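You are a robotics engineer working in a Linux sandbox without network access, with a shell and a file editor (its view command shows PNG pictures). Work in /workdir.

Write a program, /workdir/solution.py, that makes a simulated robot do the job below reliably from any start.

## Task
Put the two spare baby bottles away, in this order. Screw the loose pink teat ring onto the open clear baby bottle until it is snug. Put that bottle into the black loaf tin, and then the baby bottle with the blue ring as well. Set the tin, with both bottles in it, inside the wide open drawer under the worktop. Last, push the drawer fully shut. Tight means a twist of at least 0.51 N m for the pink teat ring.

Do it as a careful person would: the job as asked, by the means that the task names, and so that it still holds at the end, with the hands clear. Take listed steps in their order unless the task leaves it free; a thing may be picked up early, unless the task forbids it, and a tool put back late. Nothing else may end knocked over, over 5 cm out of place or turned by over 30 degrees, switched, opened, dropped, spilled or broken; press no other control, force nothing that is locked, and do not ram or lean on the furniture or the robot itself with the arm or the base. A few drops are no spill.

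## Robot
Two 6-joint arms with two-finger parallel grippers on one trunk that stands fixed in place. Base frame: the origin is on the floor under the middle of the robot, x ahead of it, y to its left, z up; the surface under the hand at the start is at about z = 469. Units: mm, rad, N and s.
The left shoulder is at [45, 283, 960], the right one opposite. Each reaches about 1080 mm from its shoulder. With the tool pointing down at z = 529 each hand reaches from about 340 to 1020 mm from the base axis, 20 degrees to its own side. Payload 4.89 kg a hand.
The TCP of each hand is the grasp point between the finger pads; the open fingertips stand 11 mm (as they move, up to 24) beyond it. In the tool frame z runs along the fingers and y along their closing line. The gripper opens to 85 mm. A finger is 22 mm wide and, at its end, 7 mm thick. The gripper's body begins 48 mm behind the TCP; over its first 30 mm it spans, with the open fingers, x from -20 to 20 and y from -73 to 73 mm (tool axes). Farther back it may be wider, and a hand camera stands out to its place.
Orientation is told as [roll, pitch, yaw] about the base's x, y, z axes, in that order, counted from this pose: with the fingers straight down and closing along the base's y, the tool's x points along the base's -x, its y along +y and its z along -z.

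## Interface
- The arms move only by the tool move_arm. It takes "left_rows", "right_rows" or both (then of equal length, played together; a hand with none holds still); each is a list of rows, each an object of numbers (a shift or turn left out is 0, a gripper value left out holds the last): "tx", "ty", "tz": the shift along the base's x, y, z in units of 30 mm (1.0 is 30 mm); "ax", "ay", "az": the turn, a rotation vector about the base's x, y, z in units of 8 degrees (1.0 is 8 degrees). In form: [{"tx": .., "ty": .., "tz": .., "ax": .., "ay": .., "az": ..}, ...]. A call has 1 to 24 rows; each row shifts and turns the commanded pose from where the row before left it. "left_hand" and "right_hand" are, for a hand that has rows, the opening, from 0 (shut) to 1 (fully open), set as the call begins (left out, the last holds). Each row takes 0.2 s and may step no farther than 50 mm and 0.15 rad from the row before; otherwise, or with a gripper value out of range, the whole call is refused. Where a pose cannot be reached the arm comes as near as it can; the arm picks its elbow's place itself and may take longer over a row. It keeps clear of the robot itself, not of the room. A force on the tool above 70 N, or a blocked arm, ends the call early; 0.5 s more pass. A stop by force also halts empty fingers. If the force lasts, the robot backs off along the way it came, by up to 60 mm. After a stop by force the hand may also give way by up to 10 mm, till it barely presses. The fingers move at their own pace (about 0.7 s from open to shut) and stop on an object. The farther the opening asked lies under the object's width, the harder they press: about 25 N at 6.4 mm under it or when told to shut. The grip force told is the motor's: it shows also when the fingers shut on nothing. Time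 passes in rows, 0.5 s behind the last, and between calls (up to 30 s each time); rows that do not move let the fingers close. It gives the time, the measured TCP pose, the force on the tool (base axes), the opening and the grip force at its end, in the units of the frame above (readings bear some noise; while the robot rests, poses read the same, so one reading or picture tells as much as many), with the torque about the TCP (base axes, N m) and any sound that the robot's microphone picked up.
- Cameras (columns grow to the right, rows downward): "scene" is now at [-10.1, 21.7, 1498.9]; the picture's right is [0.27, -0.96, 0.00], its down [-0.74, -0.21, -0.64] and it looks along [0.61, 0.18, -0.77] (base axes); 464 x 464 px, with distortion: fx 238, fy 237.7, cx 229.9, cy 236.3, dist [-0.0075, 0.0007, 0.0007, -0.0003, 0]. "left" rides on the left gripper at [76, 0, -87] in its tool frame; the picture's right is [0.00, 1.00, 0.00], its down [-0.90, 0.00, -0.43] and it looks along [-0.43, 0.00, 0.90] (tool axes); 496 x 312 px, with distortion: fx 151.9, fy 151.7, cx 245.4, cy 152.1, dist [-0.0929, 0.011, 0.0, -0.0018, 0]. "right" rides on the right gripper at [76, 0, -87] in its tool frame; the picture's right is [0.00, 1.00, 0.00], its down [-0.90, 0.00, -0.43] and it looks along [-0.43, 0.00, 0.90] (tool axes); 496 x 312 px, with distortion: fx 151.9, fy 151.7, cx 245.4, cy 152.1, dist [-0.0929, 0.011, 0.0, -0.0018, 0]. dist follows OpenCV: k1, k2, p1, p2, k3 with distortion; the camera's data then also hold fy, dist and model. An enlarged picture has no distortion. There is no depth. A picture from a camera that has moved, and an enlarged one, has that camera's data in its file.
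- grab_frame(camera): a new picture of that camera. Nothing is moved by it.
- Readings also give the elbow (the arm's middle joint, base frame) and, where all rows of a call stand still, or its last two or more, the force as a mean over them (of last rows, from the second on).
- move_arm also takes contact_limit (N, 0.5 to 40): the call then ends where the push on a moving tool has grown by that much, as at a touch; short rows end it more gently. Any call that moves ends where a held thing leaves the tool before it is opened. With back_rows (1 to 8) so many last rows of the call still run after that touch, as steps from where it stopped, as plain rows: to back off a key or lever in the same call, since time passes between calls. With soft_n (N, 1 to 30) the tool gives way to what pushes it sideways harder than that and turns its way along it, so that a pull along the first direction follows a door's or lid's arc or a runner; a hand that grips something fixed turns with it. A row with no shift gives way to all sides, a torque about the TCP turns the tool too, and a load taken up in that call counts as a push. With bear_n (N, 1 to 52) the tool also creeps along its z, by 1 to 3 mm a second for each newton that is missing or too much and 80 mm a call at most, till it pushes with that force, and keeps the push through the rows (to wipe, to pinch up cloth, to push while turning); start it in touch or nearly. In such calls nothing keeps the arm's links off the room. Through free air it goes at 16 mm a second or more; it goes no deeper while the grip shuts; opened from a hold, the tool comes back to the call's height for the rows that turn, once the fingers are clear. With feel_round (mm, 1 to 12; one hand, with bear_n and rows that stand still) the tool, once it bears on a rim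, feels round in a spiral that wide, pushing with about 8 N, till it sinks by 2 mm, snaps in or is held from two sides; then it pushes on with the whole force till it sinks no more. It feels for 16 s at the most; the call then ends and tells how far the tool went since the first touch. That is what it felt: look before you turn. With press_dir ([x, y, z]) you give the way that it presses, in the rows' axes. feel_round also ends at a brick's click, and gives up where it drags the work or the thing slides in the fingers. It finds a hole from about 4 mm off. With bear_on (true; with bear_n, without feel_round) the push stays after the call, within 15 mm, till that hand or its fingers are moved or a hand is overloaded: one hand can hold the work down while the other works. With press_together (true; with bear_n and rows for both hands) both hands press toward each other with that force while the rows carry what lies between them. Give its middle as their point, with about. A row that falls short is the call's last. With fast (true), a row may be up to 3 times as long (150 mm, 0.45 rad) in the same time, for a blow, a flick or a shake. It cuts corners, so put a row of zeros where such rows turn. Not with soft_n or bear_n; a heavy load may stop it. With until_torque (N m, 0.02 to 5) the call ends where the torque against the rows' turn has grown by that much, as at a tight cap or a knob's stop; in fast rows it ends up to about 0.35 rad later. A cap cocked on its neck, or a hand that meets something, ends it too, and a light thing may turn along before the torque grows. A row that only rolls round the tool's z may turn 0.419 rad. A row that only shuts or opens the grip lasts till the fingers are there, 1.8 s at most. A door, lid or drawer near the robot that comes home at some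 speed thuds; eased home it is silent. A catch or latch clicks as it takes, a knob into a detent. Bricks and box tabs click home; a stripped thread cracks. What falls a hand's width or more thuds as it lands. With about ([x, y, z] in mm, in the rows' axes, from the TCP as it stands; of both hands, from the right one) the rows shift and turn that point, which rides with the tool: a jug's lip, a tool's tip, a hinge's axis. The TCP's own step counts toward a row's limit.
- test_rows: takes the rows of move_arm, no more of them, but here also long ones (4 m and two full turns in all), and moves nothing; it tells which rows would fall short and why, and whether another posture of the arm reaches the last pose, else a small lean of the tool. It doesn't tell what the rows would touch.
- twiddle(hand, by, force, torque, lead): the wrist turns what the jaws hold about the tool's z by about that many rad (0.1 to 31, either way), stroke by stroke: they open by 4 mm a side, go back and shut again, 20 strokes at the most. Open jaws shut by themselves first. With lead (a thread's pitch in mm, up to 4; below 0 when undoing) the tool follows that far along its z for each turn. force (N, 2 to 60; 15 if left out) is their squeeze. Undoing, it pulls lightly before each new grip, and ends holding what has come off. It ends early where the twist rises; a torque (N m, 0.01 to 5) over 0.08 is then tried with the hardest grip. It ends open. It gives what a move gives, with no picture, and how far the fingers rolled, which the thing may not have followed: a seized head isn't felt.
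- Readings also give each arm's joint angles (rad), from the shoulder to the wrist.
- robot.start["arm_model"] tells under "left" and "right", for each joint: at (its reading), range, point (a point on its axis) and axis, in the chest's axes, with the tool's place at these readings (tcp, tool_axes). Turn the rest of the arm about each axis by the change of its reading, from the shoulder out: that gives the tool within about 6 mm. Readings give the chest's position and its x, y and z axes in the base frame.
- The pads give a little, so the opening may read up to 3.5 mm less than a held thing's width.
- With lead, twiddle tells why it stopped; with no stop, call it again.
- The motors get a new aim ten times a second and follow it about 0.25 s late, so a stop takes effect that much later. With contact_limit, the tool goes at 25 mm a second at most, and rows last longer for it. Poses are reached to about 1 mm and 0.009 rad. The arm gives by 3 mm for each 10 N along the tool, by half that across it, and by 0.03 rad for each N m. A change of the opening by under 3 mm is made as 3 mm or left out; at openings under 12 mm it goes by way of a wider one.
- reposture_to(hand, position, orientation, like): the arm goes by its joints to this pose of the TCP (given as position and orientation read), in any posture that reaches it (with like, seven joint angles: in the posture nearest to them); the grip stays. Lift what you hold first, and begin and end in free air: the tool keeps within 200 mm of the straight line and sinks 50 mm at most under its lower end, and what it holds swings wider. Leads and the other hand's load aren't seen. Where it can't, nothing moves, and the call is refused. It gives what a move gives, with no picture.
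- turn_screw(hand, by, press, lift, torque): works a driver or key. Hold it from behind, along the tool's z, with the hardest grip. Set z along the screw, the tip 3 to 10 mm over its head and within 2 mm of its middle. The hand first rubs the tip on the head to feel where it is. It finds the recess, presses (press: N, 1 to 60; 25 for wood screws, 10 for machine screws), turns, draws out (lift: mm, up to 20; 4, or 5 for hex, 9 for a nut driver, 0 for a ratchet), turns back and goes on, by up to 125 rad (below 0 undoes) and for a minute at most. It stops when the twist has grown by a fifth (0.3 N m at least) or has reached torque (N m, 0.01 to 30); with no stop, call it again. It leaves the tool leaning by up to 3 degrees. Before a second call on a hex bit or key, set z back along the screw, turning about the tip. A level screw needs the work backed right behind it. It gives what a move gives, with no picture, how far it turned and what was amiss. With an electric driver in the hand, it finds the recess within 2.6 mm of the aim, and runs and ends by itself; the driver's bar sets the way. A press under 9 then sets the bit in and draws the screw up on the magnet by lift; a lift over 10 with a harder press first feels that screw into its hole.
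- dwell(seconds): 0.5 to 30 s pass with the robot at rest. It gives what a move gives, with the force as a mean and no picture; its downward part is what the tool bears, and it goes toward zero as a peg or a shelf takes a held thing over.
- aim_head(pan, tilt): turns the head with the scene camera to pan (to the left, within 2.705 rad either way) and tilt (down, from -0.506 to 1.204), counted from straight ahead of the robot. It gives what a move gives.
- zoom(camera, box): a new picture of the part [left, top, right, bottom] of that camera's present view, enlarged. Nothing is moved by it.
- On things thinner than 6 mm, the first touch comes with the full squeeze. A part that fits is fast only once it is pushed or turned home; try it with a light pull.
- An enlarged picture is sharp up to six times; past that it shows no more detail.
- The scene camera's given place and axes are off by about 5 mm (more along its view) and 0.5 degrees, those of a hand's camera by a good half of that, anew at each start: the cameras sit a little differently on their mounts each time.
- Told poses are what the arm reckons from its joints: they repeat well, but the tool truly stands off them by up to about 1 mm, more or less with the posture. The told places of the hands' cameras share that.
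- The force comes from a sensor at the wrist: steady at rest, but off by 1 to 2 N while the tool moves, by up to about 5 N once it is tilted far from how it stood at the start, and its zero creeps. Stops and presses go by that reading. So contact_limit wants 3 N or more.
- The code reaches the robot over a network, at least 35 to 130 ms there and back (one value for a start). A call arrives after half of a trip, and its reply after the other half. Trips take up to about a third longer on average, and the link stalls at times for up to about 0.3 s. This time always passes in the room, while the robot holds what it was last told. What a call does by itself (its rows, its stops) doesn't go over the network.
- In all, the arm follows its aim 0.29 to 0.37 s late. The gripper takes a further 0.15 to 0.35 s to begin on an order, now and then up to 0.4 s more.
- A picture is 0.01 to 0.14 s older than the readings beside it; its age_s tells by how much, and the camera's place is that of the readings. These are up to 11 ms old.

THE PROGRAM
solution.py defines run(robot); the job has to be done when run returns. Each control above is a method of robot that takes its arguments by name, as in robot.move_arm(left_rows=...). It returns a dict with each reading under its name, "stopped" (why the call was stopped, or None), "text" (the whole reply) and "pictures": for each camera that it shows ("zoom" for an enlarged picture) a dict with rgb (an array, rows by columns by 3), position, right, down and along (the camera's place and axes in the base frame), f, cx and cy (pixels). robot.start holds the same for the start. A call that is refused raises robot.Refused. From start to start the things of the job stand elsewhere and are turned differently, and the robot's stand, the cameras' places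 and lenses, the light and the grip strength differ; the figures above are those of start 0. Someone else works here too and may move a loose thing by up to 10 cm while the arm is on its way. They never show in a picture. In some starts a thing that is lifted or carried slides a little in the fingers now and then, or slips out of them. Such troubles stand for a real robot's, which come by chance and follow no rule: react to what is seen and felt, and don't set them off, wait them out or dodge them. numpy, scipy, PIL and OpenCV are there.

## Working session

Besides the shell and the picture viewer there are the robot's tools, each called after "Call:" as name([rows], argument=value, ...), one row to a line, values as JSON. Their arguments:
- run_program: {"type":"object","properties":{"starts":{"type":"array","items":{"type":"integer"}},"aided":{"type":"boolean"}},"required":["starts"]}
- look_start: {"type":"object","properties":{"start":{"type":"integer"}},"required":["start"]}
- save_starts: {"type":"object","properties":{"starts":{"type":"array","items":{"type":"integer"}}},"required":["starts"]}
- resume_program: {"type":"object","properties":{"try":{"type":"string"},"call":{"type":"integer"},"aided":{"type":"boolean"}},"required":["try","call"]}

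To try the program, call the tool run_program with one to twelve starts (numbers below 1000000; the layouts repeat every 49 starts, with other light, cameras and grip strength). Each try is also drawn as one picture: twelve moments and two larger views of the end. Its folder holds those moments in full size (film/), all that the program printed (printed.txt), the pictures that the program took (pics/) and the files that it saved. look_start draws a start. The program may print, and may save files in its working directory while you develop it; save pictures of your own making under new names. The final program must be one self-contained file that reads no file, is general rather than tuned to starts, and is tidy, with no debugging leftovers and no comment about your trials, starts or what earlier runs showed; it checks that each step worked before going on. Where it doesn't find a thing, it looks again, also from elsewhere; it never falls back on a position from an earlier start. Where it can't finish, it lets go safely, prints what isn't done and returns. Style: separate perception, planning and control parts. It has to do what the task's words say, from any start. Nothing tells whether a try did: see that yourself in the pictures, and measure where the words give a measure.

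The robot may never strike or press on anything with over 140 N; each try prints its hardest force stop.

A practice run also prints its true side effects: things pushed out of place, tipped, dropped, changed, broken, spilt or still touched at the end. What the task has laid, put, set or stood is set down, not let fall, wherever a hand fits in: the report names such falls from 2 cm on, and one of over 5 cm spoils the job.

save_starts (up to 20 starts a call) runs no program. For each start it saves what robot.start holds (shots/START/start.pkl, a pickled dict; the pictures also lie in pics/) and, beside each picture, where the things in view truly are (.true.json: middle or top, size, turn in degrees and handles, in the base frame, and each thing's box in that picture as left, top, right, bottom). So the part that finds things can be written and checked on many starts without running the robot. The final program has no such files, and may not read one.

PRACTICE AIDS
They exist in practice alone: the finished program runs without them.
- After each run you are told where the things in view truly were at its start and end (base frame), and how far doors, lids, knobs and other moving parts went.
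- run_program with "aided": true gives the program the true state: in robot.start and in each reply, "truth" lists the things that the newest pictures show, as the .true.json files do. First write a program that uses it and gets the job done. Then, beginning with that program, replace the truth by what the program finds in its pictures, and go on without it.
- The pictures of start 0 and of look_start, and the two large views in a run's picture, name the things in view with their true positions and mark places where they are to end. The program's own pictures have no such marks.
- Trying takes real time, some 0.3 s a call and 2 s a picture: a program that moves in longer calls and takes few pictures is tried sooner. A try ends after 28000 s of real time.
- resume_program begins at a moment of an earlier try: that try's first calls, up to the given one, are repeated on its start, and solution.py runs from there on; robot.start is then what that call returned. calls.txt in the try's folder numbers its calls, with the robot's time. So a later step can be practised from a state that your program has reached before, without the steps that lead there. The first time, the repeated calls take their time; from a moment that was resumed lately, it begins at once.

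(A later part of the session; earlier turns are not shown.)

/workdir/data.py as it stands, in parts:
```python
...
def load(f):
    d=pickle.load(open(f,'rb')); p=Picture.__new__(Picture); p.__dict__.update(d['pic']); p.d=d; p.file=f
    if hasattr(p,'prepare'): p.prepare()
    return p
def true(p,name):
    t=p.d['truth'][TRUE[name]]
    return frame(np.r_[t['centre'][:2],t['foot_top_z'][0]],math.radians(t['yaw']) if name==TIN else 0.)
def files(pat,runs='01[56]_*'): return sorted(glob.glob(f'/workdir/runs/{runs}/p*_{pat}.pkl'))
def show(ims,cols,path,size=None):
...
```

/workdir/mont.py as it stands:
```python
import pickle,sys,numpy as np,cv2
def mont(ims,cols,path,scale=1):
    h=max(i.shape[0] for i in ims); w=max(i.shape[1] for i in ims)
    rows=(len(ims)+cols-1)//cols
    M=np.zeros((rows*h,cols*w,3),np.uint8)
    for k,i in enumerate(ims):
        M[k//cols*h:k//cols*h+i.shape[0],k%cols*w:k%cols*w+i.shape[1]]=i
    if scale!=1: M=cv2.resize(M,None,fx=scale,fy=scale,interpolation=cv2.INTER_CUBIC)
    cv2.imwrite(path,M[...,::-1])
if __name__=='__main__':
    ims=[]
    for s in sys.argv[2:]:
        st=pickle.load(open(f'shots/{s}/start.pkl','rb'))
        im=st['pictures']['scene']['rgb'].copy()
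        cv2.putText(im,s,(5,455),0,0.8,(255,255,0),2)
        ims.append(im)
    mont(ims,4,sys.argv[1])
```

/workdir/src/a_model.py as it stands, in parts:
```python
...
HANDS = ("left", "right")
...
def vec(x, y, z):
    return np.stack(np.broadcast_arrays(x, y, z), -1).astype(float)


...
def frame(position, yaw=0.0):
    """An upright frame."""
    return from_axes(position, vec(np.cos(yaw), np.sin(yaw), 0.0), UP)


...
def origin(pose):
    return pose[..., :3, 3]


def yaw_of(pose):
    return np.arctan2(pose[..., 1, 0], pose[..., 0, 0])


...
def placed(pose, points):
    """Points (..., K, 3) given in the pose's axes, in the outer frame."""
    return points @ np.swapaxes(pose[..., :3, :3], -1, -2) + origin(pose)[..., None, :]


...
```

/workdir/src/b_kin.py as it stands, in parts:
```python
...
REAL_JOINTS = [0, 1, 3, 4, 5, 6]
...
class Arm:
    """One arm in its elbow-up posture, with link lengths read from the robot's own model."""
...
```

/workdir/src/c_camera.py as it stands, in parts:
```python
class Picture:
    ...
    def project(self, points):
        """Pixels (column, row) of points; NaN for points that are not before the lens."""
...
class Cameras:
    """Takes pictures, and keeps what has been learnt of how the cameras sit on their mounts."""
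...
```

```bash
cd /workdir; sed -n 330,640p src/d_plan.py
```

```text
        return None if joints is None else arm.pose(joints)

    def carrying_way(self, space, hold, start, goal, turn, lift):
        """Tool poses that lift a thing and carry it, upright, to above its goal."""
        yaw = yaw_of(start)
        first, last = np.r_[origin(start) + lift[0] * UP, yaw], np.r_[origin(goal) + lift[1] * UP, yaw + turn]

        def poses_of(states):
            return frame(states[:, :3], states[:, 3]) @ hold

        def draw_vias(count):
            vias = first + self.random.uniform(0, 1, (count, 1)) * (last - first)
            vias += self.random.normal(size=(count, 4)) * self.random.uniform(0, 1, (count, 1)) * [160, 160, 0, 0.4]
            vias[:, 2] = max(first[2], last[2]) + self.random.choice([0, 0, 0, 40, 90, 150, 190], count)
            return vias

        states = connect(first, last, lambda states: space.at_poses(poses_of(states)), draw_vias, np.array([1, 1, 1.5, 200.0]))
        return None if states is None else poses_of(states)

    def way_up(self, hand):
        """Poses that take an empty hand from where it is to above everything, backing out first if that helps."""
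        pose, opening = self.body.pose(hand), self.body.opening(hand)
        near = [name for name, thing in self.scene.things.items() if length(origin(thing) - origin(pose)) < 170]
        space = self.space(hand, opening, touching=("worktop", "drawer floor", "panel"), things=self.without(*near))
        options = [space.approaches(pose[None], standoff)[0][0, 4::-1] for standoff in (STANDOFF, STANDOFF / 2, 0.0)]
        return options[np.argmax(np.minimum(space.along(np.array(options)), 10) + [2, 1, 0])]

    def look_poses(self, hand, target, distance, dip):
        """Tool poses whose camera looks at the target about so, the best first."""
        arm = self.arms[hand]
        bearing = math.atan2(*(target - arm.base)[1::-1])
        heading, far, steep = combinations(bearing + np.radians(np.arange(-60, 61, 10.0)),
                                           distance * np.array([1, 0.8, 1.25, 1.5, 1.9]), dip + np.radians([0, -10, 10, -20]))
        sight = vec(np.cos(heading) * np.cos(steep), np.sin(heading) * np.cos(steep), -np.sin(steep))
        poses = tool_frame(target - far[:, None] * sight, heading, steep + CAMERA_TILT - math.radians(17))
        poses = poses @ frame(-CAMERA_IN_TOOL)
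        room = self.space(hand, FULL_OPENING, travelling=True).along(poses[:, None])
        value = (acceptable(room, 20) - 25 * np.abs(np.log(far / distance)) - 15 * np.abs(steep - dip)
                 - 5 * np.abs(wrap(heading - yaw_of(self.scene.room))))
        return [poses[k] for k in np.argsort(-value)[:4] if np.isfinite(value[k])]

    def rest_poses(self, hand):
        """Poses that keep a hand drawn in on its own side, the best first."""
        arm = self.arms[hand]
        outward, far, high = combinations(np.radians(np.arange(-10, 71, 10.0)), (380, 440), (1200, 1270, 1340))
        heading = -arm.sense * outward
        poses = tool_frame(arm.base * [1, 1, 0] + vec(far * np.cos(heading), far * np.sin(heading), high),
                           heading, np.full(len(far), math.pi / 2))
        room = self.space(hand, FULL_OPENING, travelling=True).at_poses(poses)
        value = acceptable(np.minimum(room, 70), 20) - 30 * np.abs(outward - 0.4) - 0.05 * high
        return [poses[k] for k in np.argsort(-value)[:4] if np.isfinite(value[k])]

    # ---- taking and setting down

    def contents(self, name):
        """The things that ride in the named one."""
        return [other for other in (PINK, BLUE) if name == TIN and self.scene.in_tin(other)]

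    def load_of(self, name, grip):
        """Spheres that cover a gripped thing and what is in it, in tool axes."""
        return np.vstack([moved_spheres(np.linalg.inv(grip) @ self.scene.things[part], thing_spheres(part))
                          for part in [name] + self.contents(name)])

    def carrying_space(self, hand, name, grip):
        return self.space(hand, JAWS[name][1], load=self.load_of(name, grip), touching=("worktop", "drawer floor"),
                          things=self.without(name, *self.contents(name)))

    def taking_space(self, hand, name, things=None, other=None):
        return self.space(hand, JAWS[name][0], touching=(name, "worktop", "drawer floor"), things=things, other=other)

    def lifts(self, name, goal):
        """How much a thing rises at the start, and how high it arrives over its goal."""
        start, sinks = self.scene.things[name], goal[2, 3] < DRAWER_TOP_Z
        if name == TIN:
            clear = [LIFT if sinks else 6.0] * 2
        else:
            clear = [LIFT_OVER_TIN if self.scene.over_tin(pose) else LIFT for pose in (start, goal)]
        return [max(WORKTOP_Z + height - pose[2, 3], 0.0) for height, pose in zip(clear, (start, goal))]

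    def placings(self, hand, name, grip, goals, costs, wanted=3):
        """The best ways to set a gripped thing at one of the goals, as (value, goal, turn)."""
        start = self.scene.things[name]
        if name == TIN:
            index, half_turns = combinations(np.arange(len(goals)), (-2, -1, 0, 1, 2))
            turn = wrap(yaw_of(goals)[index] - yaw_of(start)) + math.pi * half_turns
        else:
            index, turn = combinations(np.arange(len(goals)), np.radians(np.arange(-90, 91, 10.0)))
        ends = frame(origin(goals)[index], yaw_of(start) + turn)
        tools = ends @ np.linalg.inv(start) @ grip
        arm = self.arms[hand]
        joints, first = arm.solve(tools), arm.solve(grip)
        swing = arm.sense * (joints[:, 0] - first[0]) - turn
        unwound = np.abs(np.nan_to_num(arm.sense * (joints[:, 5] - first[5]) - swing)) < 2.5
        cost = np.where(unwound, costs[index] + 3 * np.abs(turn), np.inf)
        carrying, rise = self.carrying_space(hand, name, grip), self.lifts(name, goals[0])[1]
        leaving = self.taking_space(hand, name, self.without(name, *self.contents(name)))
        lowest = rise if self.scene.over_tin(goals[0]) and name != TIN else 0.0
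        heights = np.linspace(lowest, rise, 2 + int((rise - lowest) / 50))
        values = {}

        def evaluate(chosen):
            down = shifted(tools[chosen, None], heights[:, None] * UP)
            room = np.minimum(carrying.along(down), leaving.approaches(tools[chosen])[1])
            values.update(zip(chosen, acceptable(room) - cost[chosen]))
            return [values[k] for k in chosen]

        bounds = acceptable(np.minimum(arm.leeway(joints), ENOUGH_ROOM)) - cost
        return [(values[k], ends[k], turn[k]) for k in best_first(bounds, evaluate, wanted, chunk=40, budget=600)]

    def carry(self, hand, name, grip, goals, costs):
        """For a thing in this grip: the goal it will stand at and the way there, or None."""
        start = self.scene.things[name]
        for _, goal, turn in self.placings(hand, name, grip, goals, costs):
            way = self.carrying_way(self.carrying_space(hand, name, grip), np.linalg.inv(start) @ grip,
                                    start, goal, turn, self.lifts(name, goal))
            if way is not None:
                return goal, way
        return None

    def choose_grip(self, name, goals, costs):
        """The hand and grip that best bring a thing to one of the goals, or None."""
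        grips, penalty = grips_on(name, self.scene.things[name], loaded=bool(self.contents(name)))
        hands = np.repeat(HANDS, len(grips))
        grips, penalty = np.concatenate([grips, grips]), np.tile(penalty, 2)
        room = np.concatenate([self.taking_space(hand, name).approaches(grips[hands == hand])[1] for hand in HANDS])
        twist = np.concatenate([np.abs(self.arms[hand].solve(grips[hands == hand])[:, 4:] - [math.pi / 2, 0]) @ [4, 1]
                                for hand in HANDS])
        in_reach = np.concatenate([np.full(len(grips) // 2, length(origin(goals) - self.arms[hand].base).min() < 1100)
                                   for hand in HANDS])
        bounds = np.where(in_reach, acceptable(room) - penalty - np.nan_to_num(twist), -np.inf)

        def evaluate(chosen):
            found = [self.placings(hands[k], name, grips[k], goals, costs, wanted=1) for k in chosen]
            return [bounds[k] + best[0][0] - ENOUGH_ROOM + costs.min() if best else -np.inf for k, best in zip(chosen, found)]

        for k in best_first(bounds, evaluate, wanted=4, chunk=8, budget=120):
            if self.carry(hands[k], name, grips[k], goals, costs):
                return str(hands[k]), grips[k]
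        return None

    # ---- places

    def free_spots(self, name, hands):
        """Free places near the worktop's edge that all these hands reach with ease, and their costs."""
        points = self.worktop_points((70, 100, 130, 170), 30.0)
        far = np.max([length(points - self.arms[hand].base) for hand in hands], 0)
        room = self.room_for(name, frame(points))
        cost = 0.1 * np.maximum(far - 750, 0) + 0.2 * np.maximum(90 - room, 0) + 0.01 * length(points - origin(self.scene.things[name]))
        chosen = [k for k in np.argsort(cost) if room[k] > 40][:30]
        return frame(points[chosen]), cost[chosen]

    def slots(self, name):
        """The places in the tin that are left for a bottle, and their costs."""
        slots = self.scene.things[TIN] @ frame(vec([-TIN_SLOT, TIN_SLOT], 0.0, TIN_FLOOR_Z))
        for other in self.contents(TIN):
            if other != name:
                return slots[[np.argmax(length(origin(slots) - origin(self.scene.things[other])))]], np.zeros(1)
        # The first bottle leaves the nearer place to the arm that will bring the second.
        second = origin(self.scene.things.get(BLUE, self.scene.things[TIN]))
        far = length(origin(slots) - min((arm.base for arm in self.arms.values()), key=lambda base: length(base - second)))
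        return slots, 0.15 * (far.max() - far)

    def drawer_places(self):
        """Places for the tin on the drawer's floor, and their costs."""
        u, v, yaw = combinations(np.arange(-130.0, 30.0, 25.0), np.arange(-240.0, 241.0, 60.0), np.radians(np.arange(0, 180, 15.0)))
        places = self.scene.room @ frame(vec(u, v, DRAWER_FLOOR_Z), yaw)
        corners = local(self.scene.room, placed(places, vec(*combinations((-1, 1), (-1, 1)), 0.0) * np.r_[TIN_HALF, 0]))
        inside = ((corners[..., 0].min(1) > PANEL_IN_U + 35) & (corners[..., 0].max(1) < UPPER_HANDLE_U - 35)
                  & (np.abs(corners[..., 1]).max(1) < DRAWER_HALF - 40))
        away = np.abs(v - local(self.scene.room, origin(self.scene.things[TIN]))[1])
        return places[inside], (0.02 * np.abs(v) + 0.01 * away)[inside]

    def loading_room(self, places):
        """How well the tin, once filled, could be lifted from each of the places."""
        grips = (places[:, None] @ wall_grips(loaded=True)[0]).reshape(-1, 4, 4)
        spaces = [self.space(hand, JAWS[TIN][0], things=self.without(TIN, PINK, BLUE)) for hand in HANDS]
        room = [np.minimum(space.approaches(grips)[1], space.at_poses(shifted(grips, LIFT * UP))) for space in spaces]
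        return np.max(room, 0).reshape(len(places), -1).max(1)

    def tin_stations(self):
        """Places near the tin where it can be filled and lifted with ease, and their costs."""
        tin = self.scene.things[TIN]
        points = self.worktop_points(np.arange(80, 300, 30), 40.0)
        index, yaw = combinations(np.arange(len(points)), yaw_of(tin) + np.radians(np.arange(-90, 90, 15.0)))
        places = frame(points[index], yaw)
        cost = 0.04 * length(origin(places) - origin(tin))
        room = self.room_for(TIN, places, ignored=self.contents(TIN))
        cost += 0.2 * np.maximum(80 - room, 0)
        chosen = best_first(np.where(room > 40, -cost, -np.inf), wanted=120,
                            evaluate=lambda k: np.where(self.loading_room(places[k]) >= ENOUGH_ROOM, -cost[k], -np.inf))
        return places[chosen], cost[chosen]

    # ---- screwing

    def bottle(self):
        """The name that the bottle for the pink ring goes by just now."""
        return OPEN if OPEN in self.scene.things else PINK

    @staticmethod
    def holds(spots, heading):
        return backed(tool_frame(spots + HOLD_HEIGHT * UP, heading, np.full(np.shape(heading), HOLD_PITCH)), 4.0)

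    def sweep(self, hand, spots, z):
        """Upright tool poses over the spots, through half a turn of the wrist: (N, 5, 4, 4)."""
        arm = self.arms[hand]
        reach = (spots - arm.base)[..., :2]
        swing = np.arctan2(reach[..., 1], reach[..., 0]) - arm.sense * np.arcsin(np.minimum(arm.wrist_offset / length(reach), 1))
        heading = swing[..., None] + np.linspace(-math.pi / 2, math.pi / 2, 5)
        return tool_frame((spots * [1, 1, 0] + z * UP)[..., None, :], heading, np.full(heading.shape, math.pi / 2))

    def ring_grips(self, hand, things=None, other=None):
        """Upright grips on the loose ring with the room that each has, the best first."""
        foot = origin(self.scene.things[RING])
        grips = self.sweep(hand, foot, foot[2] + RING_GRIP_Z)
        grips = np.concatenate([grips, turned(grips[:-1], foot, math.pi / 8)])
        room = self.taking_space(hand, RING, things, other).approaches(grips)[1]
        order = np.argsort(-(room - np.nan_to_num(np.abs(self.arms[hand].solve(grips)[:, 5]))))
        return grips[order], room[order]

    def choose_screwing(self, with_ring=True):
        """The best arrangement for screwing, with the bottle left where it is if that will do."""
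        here = origin(self.scene.things[self.bottle()])
        spots = np.vstack([here, self.worktop_points((50, 65, 85, 110, 140), 25.0)])
        room = self.room_for(self.bottle(), frame(spots))
        depth = local(self.scene.room, spots)[:, 0] - WORKTOP_EDGE_U
        cost = 8 + 0.02 * length(spots - here) + 0.15 * np.maximum(90 - depth, 0) + 0.2 * np.maximum(80 - room, 0)
        cost = np.r_[0.0, np.where(room > 35, cost, np.inf)[1:]]
        index, heading = combinations(np.arange(len(spots)), HEADINGS)
        options = []
        for holder, screwer in (HANDS, HANDS[::-1]):
            tops = np.concatenate([self.sweep(screwer, spots, NECK_LOOK_Z),
                                   self.sweep(screwer, spots, WORKTOP_Z + RING_TIGHT_Z + RING_GRIP_Z)[:, ::-1]], 1)
            top_room = self.space(screwer, FULL_OPENING, things=self.without(OPEN, RING, PINK)).along(tops)
            holds = self.holds(spots[index], heading)
            leeway = np.minimum(self.arms[holder].leeway(self.arms[holder].solve(holds)), top_room[index])
            facing = np.arctan2(*(spots - self.arms[holder].base).T[1::-1])
            price = cost[index] + 4 * np.abs(wrap(heading - facing[index]))
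            values = {}

            def evaluate(chosen):
                least = np.minimum(leeway[chosen], self.holding_space(holder).approaches(holds[chosen])[1])
                for k, value in zip(chosen, least):
                    if value >= LEAST_ROOM:
                        value = min(value, self.sharing_room(holder, holds[k], screwer, tops[index[k]], spots[index[k]], with_ring))
                    values[k] = float(acceptable(value)) - price[k]
                return [values[k] for k in chosen]

            for k in best_first(acceptable(leeway) - price, evaluate, wanted=8, chunk=20, budget=500):
                options.append((values[k], Screwing(holder, screwer, spots[index[k]], holds[k], heading[k])))
        return [option for _, option in sorted(options, key=lambda pair: -pair[0])]

    def holding_space(self, hand):
        """The obstacles for the holding hand; its camera is meant to pass just over the worktop."""
        space = self.space(hand, JAWS[OPEN][0], things=self.without(OPEN, PINK))
        space.boxes = [(name, shifted(pose, -20 * UP) if name == "worktop" else pose, half) for name, pose, half in space.boxes]
        return space

    def sharing_room(self, holder, hold, screwer, tops, spot, with_ring):
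        """The room that the screwing arm has beside the holding arm."""
        arm = self.arms[holder]
        joints = arm.solve(hold)
        links = np.column_stack(arm.links(joints)[1:])
        room = self.space(screwer, FULL_OPENING, things={}, other=links).along(tops[None])[0] + 10
        if with_ring:
            whole = np.column_stack(arm.spheres(joints, JAWS[OPEN][1]))
            room = min(room, self.ring_grips(screwer, {**self.scene.things, OPEN: frame(spot)}, whole)[1][0])
        return room

    # ---- the drawer

    def choose_push(self):
        """The push on the drawer's front that takes it farthest, or None."""
        scene, left = self.scene, DRAWER_TRAVEL - self.scene.pushed
        v, heading, pitch = combinations(np.arange(-420.0, 421.0, 60.0), np.radians(np.arange(-180, 180, 15.0)), np.radians([90, 75, 60, 48, 36]))
        keep = (np.abs(heading) < 0.8) | (pitch > 1.5)
        v, heading, pitch = v[keep], heading[keep], pitch[keep]
        tools = tool_frame(np.zeros(3), heading, pitch)
        tips = placed(tools, vec(*combinations((-11, 11), (-7, 7)), tip_length(0)))
        height = np.interp(pitch, [0.9, 1.5], [660, 688])
        tools = scene.room @ shifted(tools, vec(PANEL_OUT_U + scene.pushed - tips[..., 0].max(1), v, height - tips[..., 2].mean(1)))
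        inward = scene.room[:3, 0]
        strokes = np.linspace(0, left, 2 + int(left / 25))
        best, best_value = None, -np.inf
        for hand in HANDS:
            room = self.space(hand, 0.0, things={}, touching=("panel",)).along(self.way_to_push(tools))
            reached = np.where(room >= 15, 0.0, -np.inf)
            for stroke in strokes[1:]:
                going = np.flatnonzero(reached >= stroke - strokes[1] - 1)
                space = self.space(hand, 0.0, things={}, touching=("panel", "cupboards"), pushed=scene.pushed + stroke)
                now = space.at_poses(shifted(tools[going], stroke * inward))
                going, now = going[now >= 15], now[now >= 15]
                reached[going], room[going] = stroke, np.minimum(room[going], now)
            value = (0.1 * np.minimum(reached, 280) + 40 * (reached >= left - 1) + room
                     - 0.12 * np.abs(v) - 3 * np.abs(heading) + np.where(reached > 0, 0, -np.inf))
            k = np.argmax(value)
            if value[k] > best_value:
                best, best_value = Push(hand, tools[k], reached[k]), value[k]
        return best

    def way_to_push(self, touches):
        """Poses from above down to just before the drawer's front."""
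        inward, back = self.scene.room[:3, 0], -touches[..., :3, 2] * [1, 1, 0]
        steps = [(0.45, 230), (0.45, 140), (0.3, 60), (0.0, 0)]
        return np.stack([shifted(touches, 100 * share * back + rise * UP - 20 * inward) for share, rise in steps] + [touches], -3)
```

```bash
cd /workdir; cat > t_v1.py <<'E'
from data import *
fs=files('survey','016_start54')+files('head','016_start54')+files('survey','016_start66')+files('head','016_start66')
print(fs)
show([load(f).rgb for f in fs],4,'a.png')
E
python3 t_v1.py; ls runs/016_start54 | head -60; cat shots/0/*.true.json | head -c 2500; ls shots/0 shots/0/pics
```

```text
['/workdir/runs/016_start54/p005_survey.pkl', '/workdir/runs/016_start54/p006_survey.pkl', '/workdir/runs/016_start54/p007_survey.pkl', '/workdir/runs/016_start54/p004_head.pkl', '/workdir/runs/016_start66/p005_survey.pkl', '/workdir/runs/016_start66/p006_survey.pkl', '/workdir/runs/016_start66/p007_survey.pkl', '/workdir/runs/016_start66/p004_head.pkl']
calls.txt
film
film.png
p001_first.pkl
p002_first.pkl
p003_first.pkl
p004_head.pkl
p005_survey.pkl
p006_survey.pkl
p007_survey.pkl
p008_inspect_openbottle.pkl
p009_inspect_openbottle.pkl
p010_watch.pkl
p011_inspect_openbottle.pkl
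p012_inspect_openbottle.pkl
p013_watch.pkl
p014_held_openbottle.pkl
p015_inspect_openbottle.pkl
p016_watch.pkl
p017_inspect_openbottle.pkl
p018_inspect_openbottle.pkl
p019_sight.pkl
p020_sight.pkl
p021_inspect_pinkring.pkl
p022_inspect_pinkring.pkl
p023_watch.pkl
p024_watch.pkl
p025_inspect_openbottle.pkl
p026_inspect_openbottle.pkl
p027_sight.pkl
p028_sight.pkl
p029_inspect_pinkring.pkl
p030_watch.pkl
p031_inspect_openbottle.pkl
p032_inspect_openbottle.pkl
p033_watch.pkl
p034_held_openbottle.pkl
p035_inspect_openbottle.pkl
p036_watch.pkl
p037_inspect_openbottle.pkl
p038_inspect_openbottle.pkl
p039_sight.pkl
p040_sight.pkl
p041_inspect_pinkring.pkl
p042_inspect_pinkring.pkl
p043_watch.pkl
p044_held_pinkring.pkl
p045_inspect_pinkbottle.pkl
p046_watch.pkl
p047_inspect_pinkbottle.pkl
p048_inspect_pinkbottle.pkl
p049_watch.pkl
p050_inspect_loaftin.pkl
p051_held_pinkbottle.pkl
p052_inspect_pinkbottle.pkl
p053_watch.pkl
p054_inspect_bluebottle.pkl
p055_inspect_bluebottle.pkl
p056_watch.pkl
p057_inspect_loaftin.pkl
shots/0:
pics
start.pkl

shots/0/pics:
000_left.json
000_left.png
000_left.true.json
000_right.json
000_right.png
000_right.true.json
000_scene.json
000_scene.png
000_scene.true.jsoncat: 'shots/0/*.true.json': No such file or directory
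```

View /workdir/view/a.png

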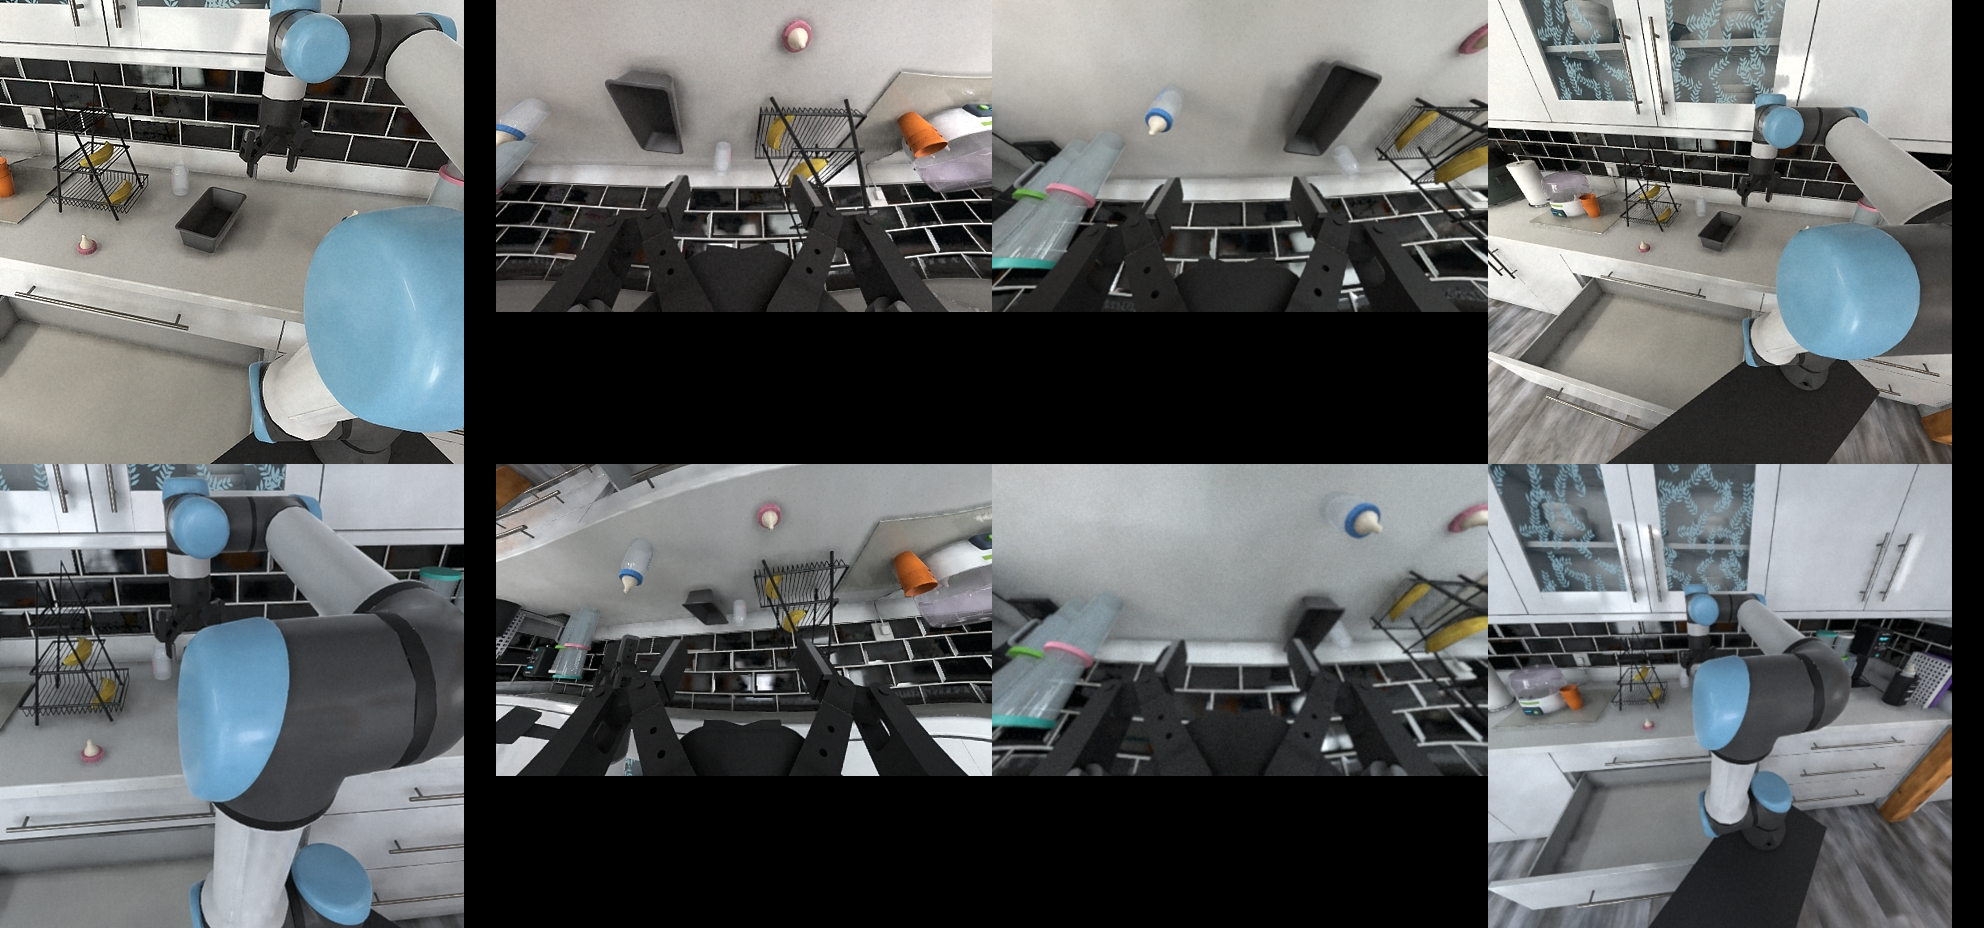

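```bash
cd /workdir; cat >> data.py <<'E'
class StartBody:
    def __init__(s,st):
        s.reading=st; s.robot=s; s.start=st
        s.arms={h:Arm(st['arm_model'][h],np.array(st['chest position'])) for h in HANDS}
    def pose(s,hand):
        pose=frame(np.array(s.reading[f"{hand}_position"])); pose[:3,:3]=Rotation.from_euler("xyz",s.reading[f"{hand}_orientation"]).as_matrix()@np.diag([-1.,1,-1]); return pose
    def joints(s,hand): return np.array(s.reading[f"{hand}_joint angles"])[REAL_JOINTS]
    def opening(s,hand): return s.reading[f"{hand}_opening"]
def shot(n):
    st=pickle.load(open(f'/workdir/shots/{n}/start.pkl','rb')); b=StartBody(st); T={}
    for c in ('scene','left','right'):
        j=json.load(open(f'/workdir/shots/{n}/pics/000_{c}.true.json'))
        for t in (j if isinstance(j,list) else j['things']): T[t['name']]=t
    d=T['wide middle drawer inside']; room=frame(np.array(d['top'])*[1,1,0],math.radians(d['yaw']+90))
    return b,T,room
E
cat > t_v1.py <<'E'
from data import *
ims=[]
for n in (0,22):
    b,T,room=shot(n); c=Cameras(b)
    ims+=[c.plain[k].rgb for k in ('scene','left','right')]
show(ims,3,'a.png')
for n in range(49):
    b,T,room=shot(n); print(n,np.round(origin(room)[:2]).astype(int),round(math.degrees(yaw_of(room)),1),b.reading['head pan, tilt'],end=' | ' if n%3<2 else '\n')
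E
python3 t_v1.py
```

```text
0 [590 180] 0.0 [0.278, 0.88] | 1 [540  30] 0.0 [0.047, 0.831] | 2 [540 230] 0.0 [0.18, 0.852]
3 [540 230] 0.0 [0.264, 0.913] | 4 [540 230] 0.0 [0.251, 0.915] | 5 [544  -7] -45.0 [-0.288, 0.972]
6 [590 180] 0.0 [0.206, 0.841] | 7 [590 230] 0.0 [0.38, 0.941] | 8 [590 230] 0.0 [0.269, 0.916]
9 [540 180] 0.0 [0.223, 0.941] | 10 [640 230] 0.0 [0.188, 0.771] | 11 [540 130] 0.0 [0.162, 0.867]
12 [590 180] 0.0 [0.106, 0.794] | 13 [540 130] 0.0 [0.148, 0.827] | 14 [540 130] 0.0 [0.131, 0.874]
15 [540 230] 0.0 [0.309, 0.86] | 16 [540 230] 0.0 [0.236, 0.881] | 17 [ 474 -290] -45.0 [-0.415, 0.885]
18 [544  -7] -45.0 [-0.258, 1.002] | 19 [590 180] 0.0 [0.295, 0.93] | 20 [590 130] 0.0 [0.087, 0.857]
21 [590 130] 0.0 [0.201, 0.855] | 22 [502  49] 45.0 [0.18, 0.993] | 23 [ 509 -325] -45.0 [-0.545, 0.873]
24 [540 180] 0.0 [0.18, 0.932] | 25 [590 180] 0.0 [0.274, 0.871] | 26 [540 130] 0.0 [0.239, 0.949]
27 [590 180] 0.0 [0.143, 0.937] | 28 [540 180] 0.0 [0.271, 0.906] | 29 [540 130] 0.0 [0.216, 0.864]
30 [540 180] 0.0 [0.316, 0.949] | 31 [590 180] 0.0 [0.264, 0.838] | 32 [ 474 -290] -45.0 [-0.574, 0.984]
33 [540 180] 0.0 [0.188, 0.946] | 34 [540 180] 0.0 [0.171, 0.873] | 35 [540 230] 0.0 [0.168, 0.843]
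36 [502  49] 45.0 [0.119, 1.011] | 37 [640 180] 0.0 [0.201, 0.859] | 38 [540 230] 0.0 [0.332, 0.878]
39 [540 130] 0.0 [0.204, 0.935] | 40 [544  -7] -45.0 [-0.225, 1.012] | 41 [540 230] 0.0 [0.328, 0.948]
42 [540 230] 0.0 [0.255, 0.951] | 43 [590 180] 0.0 [0.255, 0.848] | 44 [540 130] 0.0 [0.187, 0.878]
45 [640 130] 0.0 [0.115, 0.84] | 46 [590 180] 0.0 [0.342, 0.82] | 47 [590 180] 0.0 [0.195, 0.888]
48 [540 180] 0.0 [0.288, 0.885] | 
```

View /workdir/view/a.png

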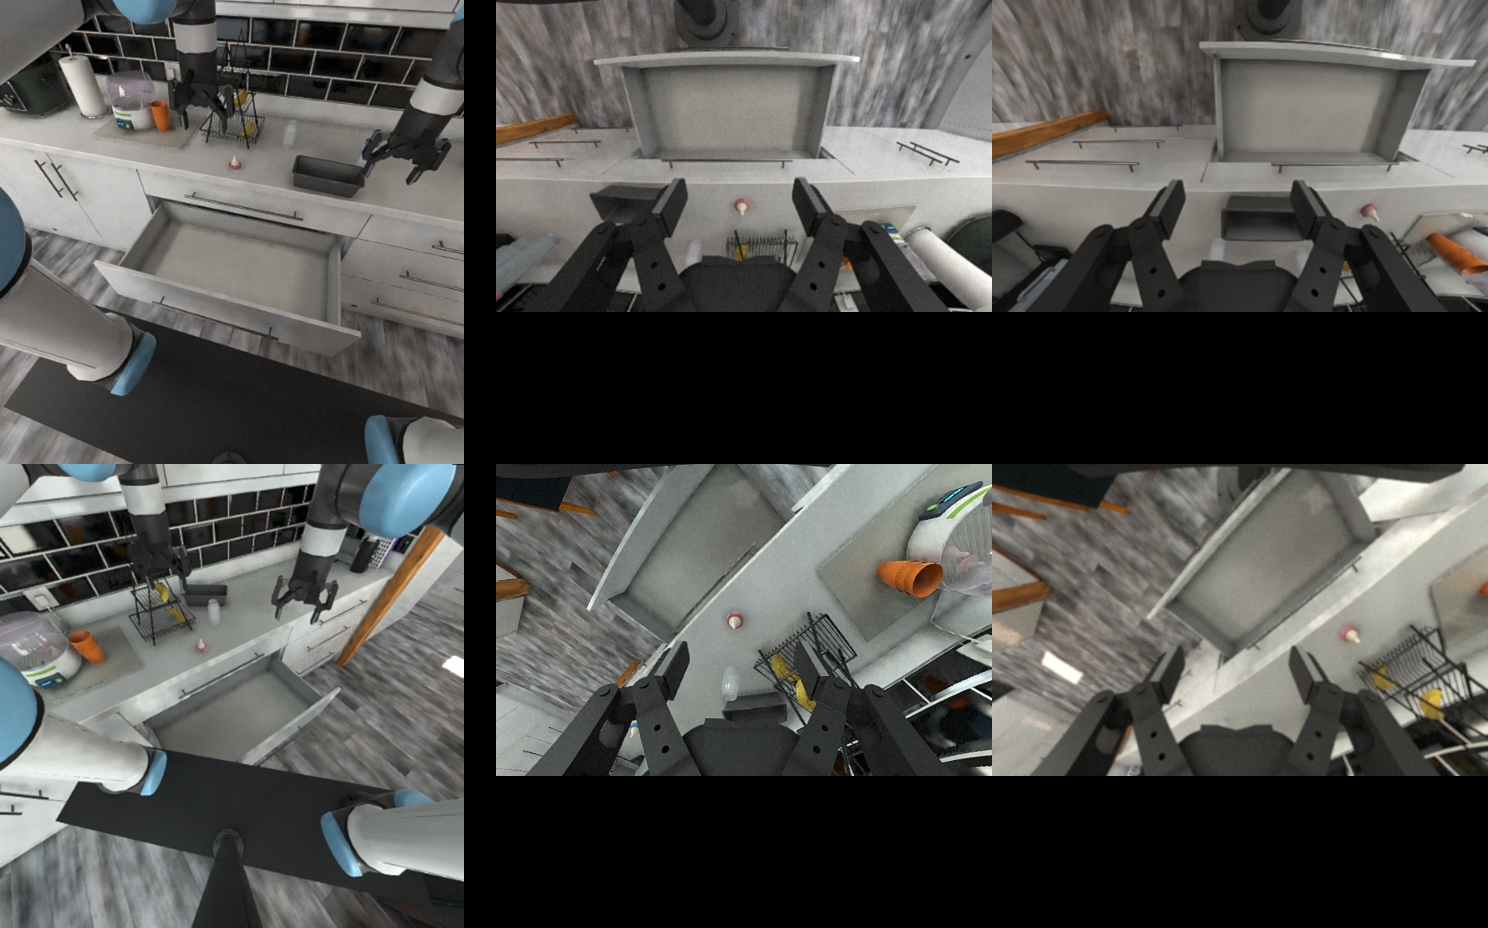

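```bash
cd /workdir; cat > t_v1.py <<'E'
from data import *
rng=np.random.default_rng(3)
ims=[]
for pat,n in (('inspect_openbottle',4),('sight',4),('inspect_pinkring',2),('inspect_loaftin',2)):
    fs=files(pat); print(pat,len(fs))
    for f in rng.choice(fs,n,replace=False): ims.append(load(f).rgb); print(f[-45:])
show(ims,4,'a.png',450)
E
python3 t_v1.py
```

```text
inspect_openbottle 84
/runs/016_start54/p025_inspect_openbottle.pkl
/runs/016_start50/p008_inspect_openbottle.pkl
/runs/016_start54/p011_inspect_openbottle.pkl
/runs/016_start81/p009_inspect_openbottle.pkl
sight 32
/workdir/runs/015_start7/p010_sight.pkl
/workdir/runs/016_start67/p019_sight.pkl
/workdir/runs/016_start54/p039_sight.pkl
/workdir/runs/015_start0/p016_sight.pkl
inspect_pinkring 31
ir/runs/016_start54/p022_inspect_pinkring.pkl
ir/runs/016_start50/p018_inspect_pinkring.pkl
inspect_loaftin 88
kdir/runs/015_start0/p034_inspect_loaftin.pkl
dir/runs/016_start81/p034_inspect_loaftin.pkl
```

View /workdir/view/a.png

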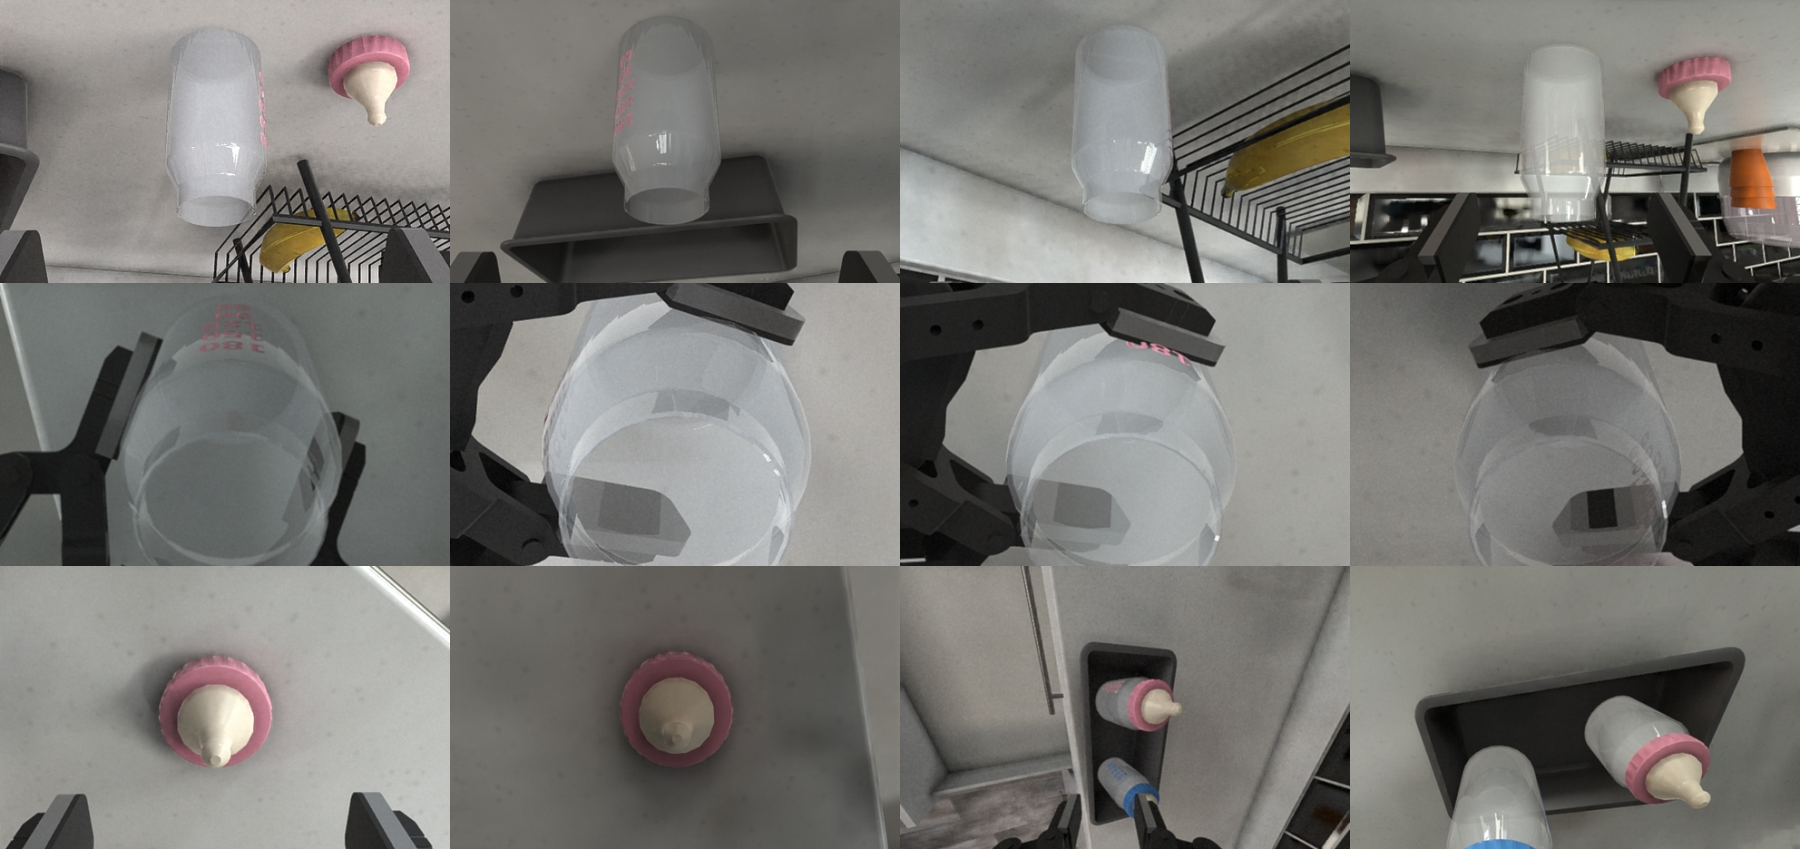

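```bash
cd /workdir; cat > t_lines.py <<'E'
from data import *
# average rectified views of the room on a few planes, over many starts (true room), to read off steady lines
def rect(p,room,pts):
    px=p.project(placed(room,pts.reshape(-1,3))).reshape(pts.shape[:2]+(2,)).astype(np.float32)
    ok=np.isfinite(px[...,0])&(px[...,0]>0)&(px[...,0]<p.size[0]-1)&(px[...,1]>0)&(px[...,1]<(p.size[1]-1 if p.camera=='scene' else 178))
    im=cv2.remap(p.rgb,np.nan_to_num(px[...,0],nan=-9),np.nan_to_num(px[...,1],nan=-9),cv2.INTER_LINEAR).astype(np.float32)
    im[~ok]=np.nan; return im
S=[shot(n) for n in range(0,52,2)]
P=[(Cameras(b).plain,room) for b,T,room in S]
import warnings; warnings.simplefilter('ignore')
out=[]
def plane_z(z,u0,u1,st=2.):
    u,v=np.meshgrid(np.arange(u1,u0,-st),np.arange(700,-700,-st),indexing='ij'); return vec(u,v,z)
def plane_u(u,z0,z1,st=2.):
    z,v=np.meshgrid(np.arange(z1,z0,-st),np.arange(700,-700,-st),indexing='ij'); return vec(u,v,z)
for cams in (('scene',),('left','right')):
    col=[]
    for pts in (plane_u(740,880,1120),plane_u(161,660,940),plane_z(710,-340,200)):
        col.append(np.nan_to_num(np.nanmedian([rect(c[k],room,pts) for c,room in P for k in cams],0)).astype(np.uint8)); col.append(np.full((4,700,3),(255,0,0),np.uint8))
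    out.append(np.vstack(col))
show(out,2,'a.png')
E
python3 t_lines.py
```

```text
(no output)
```

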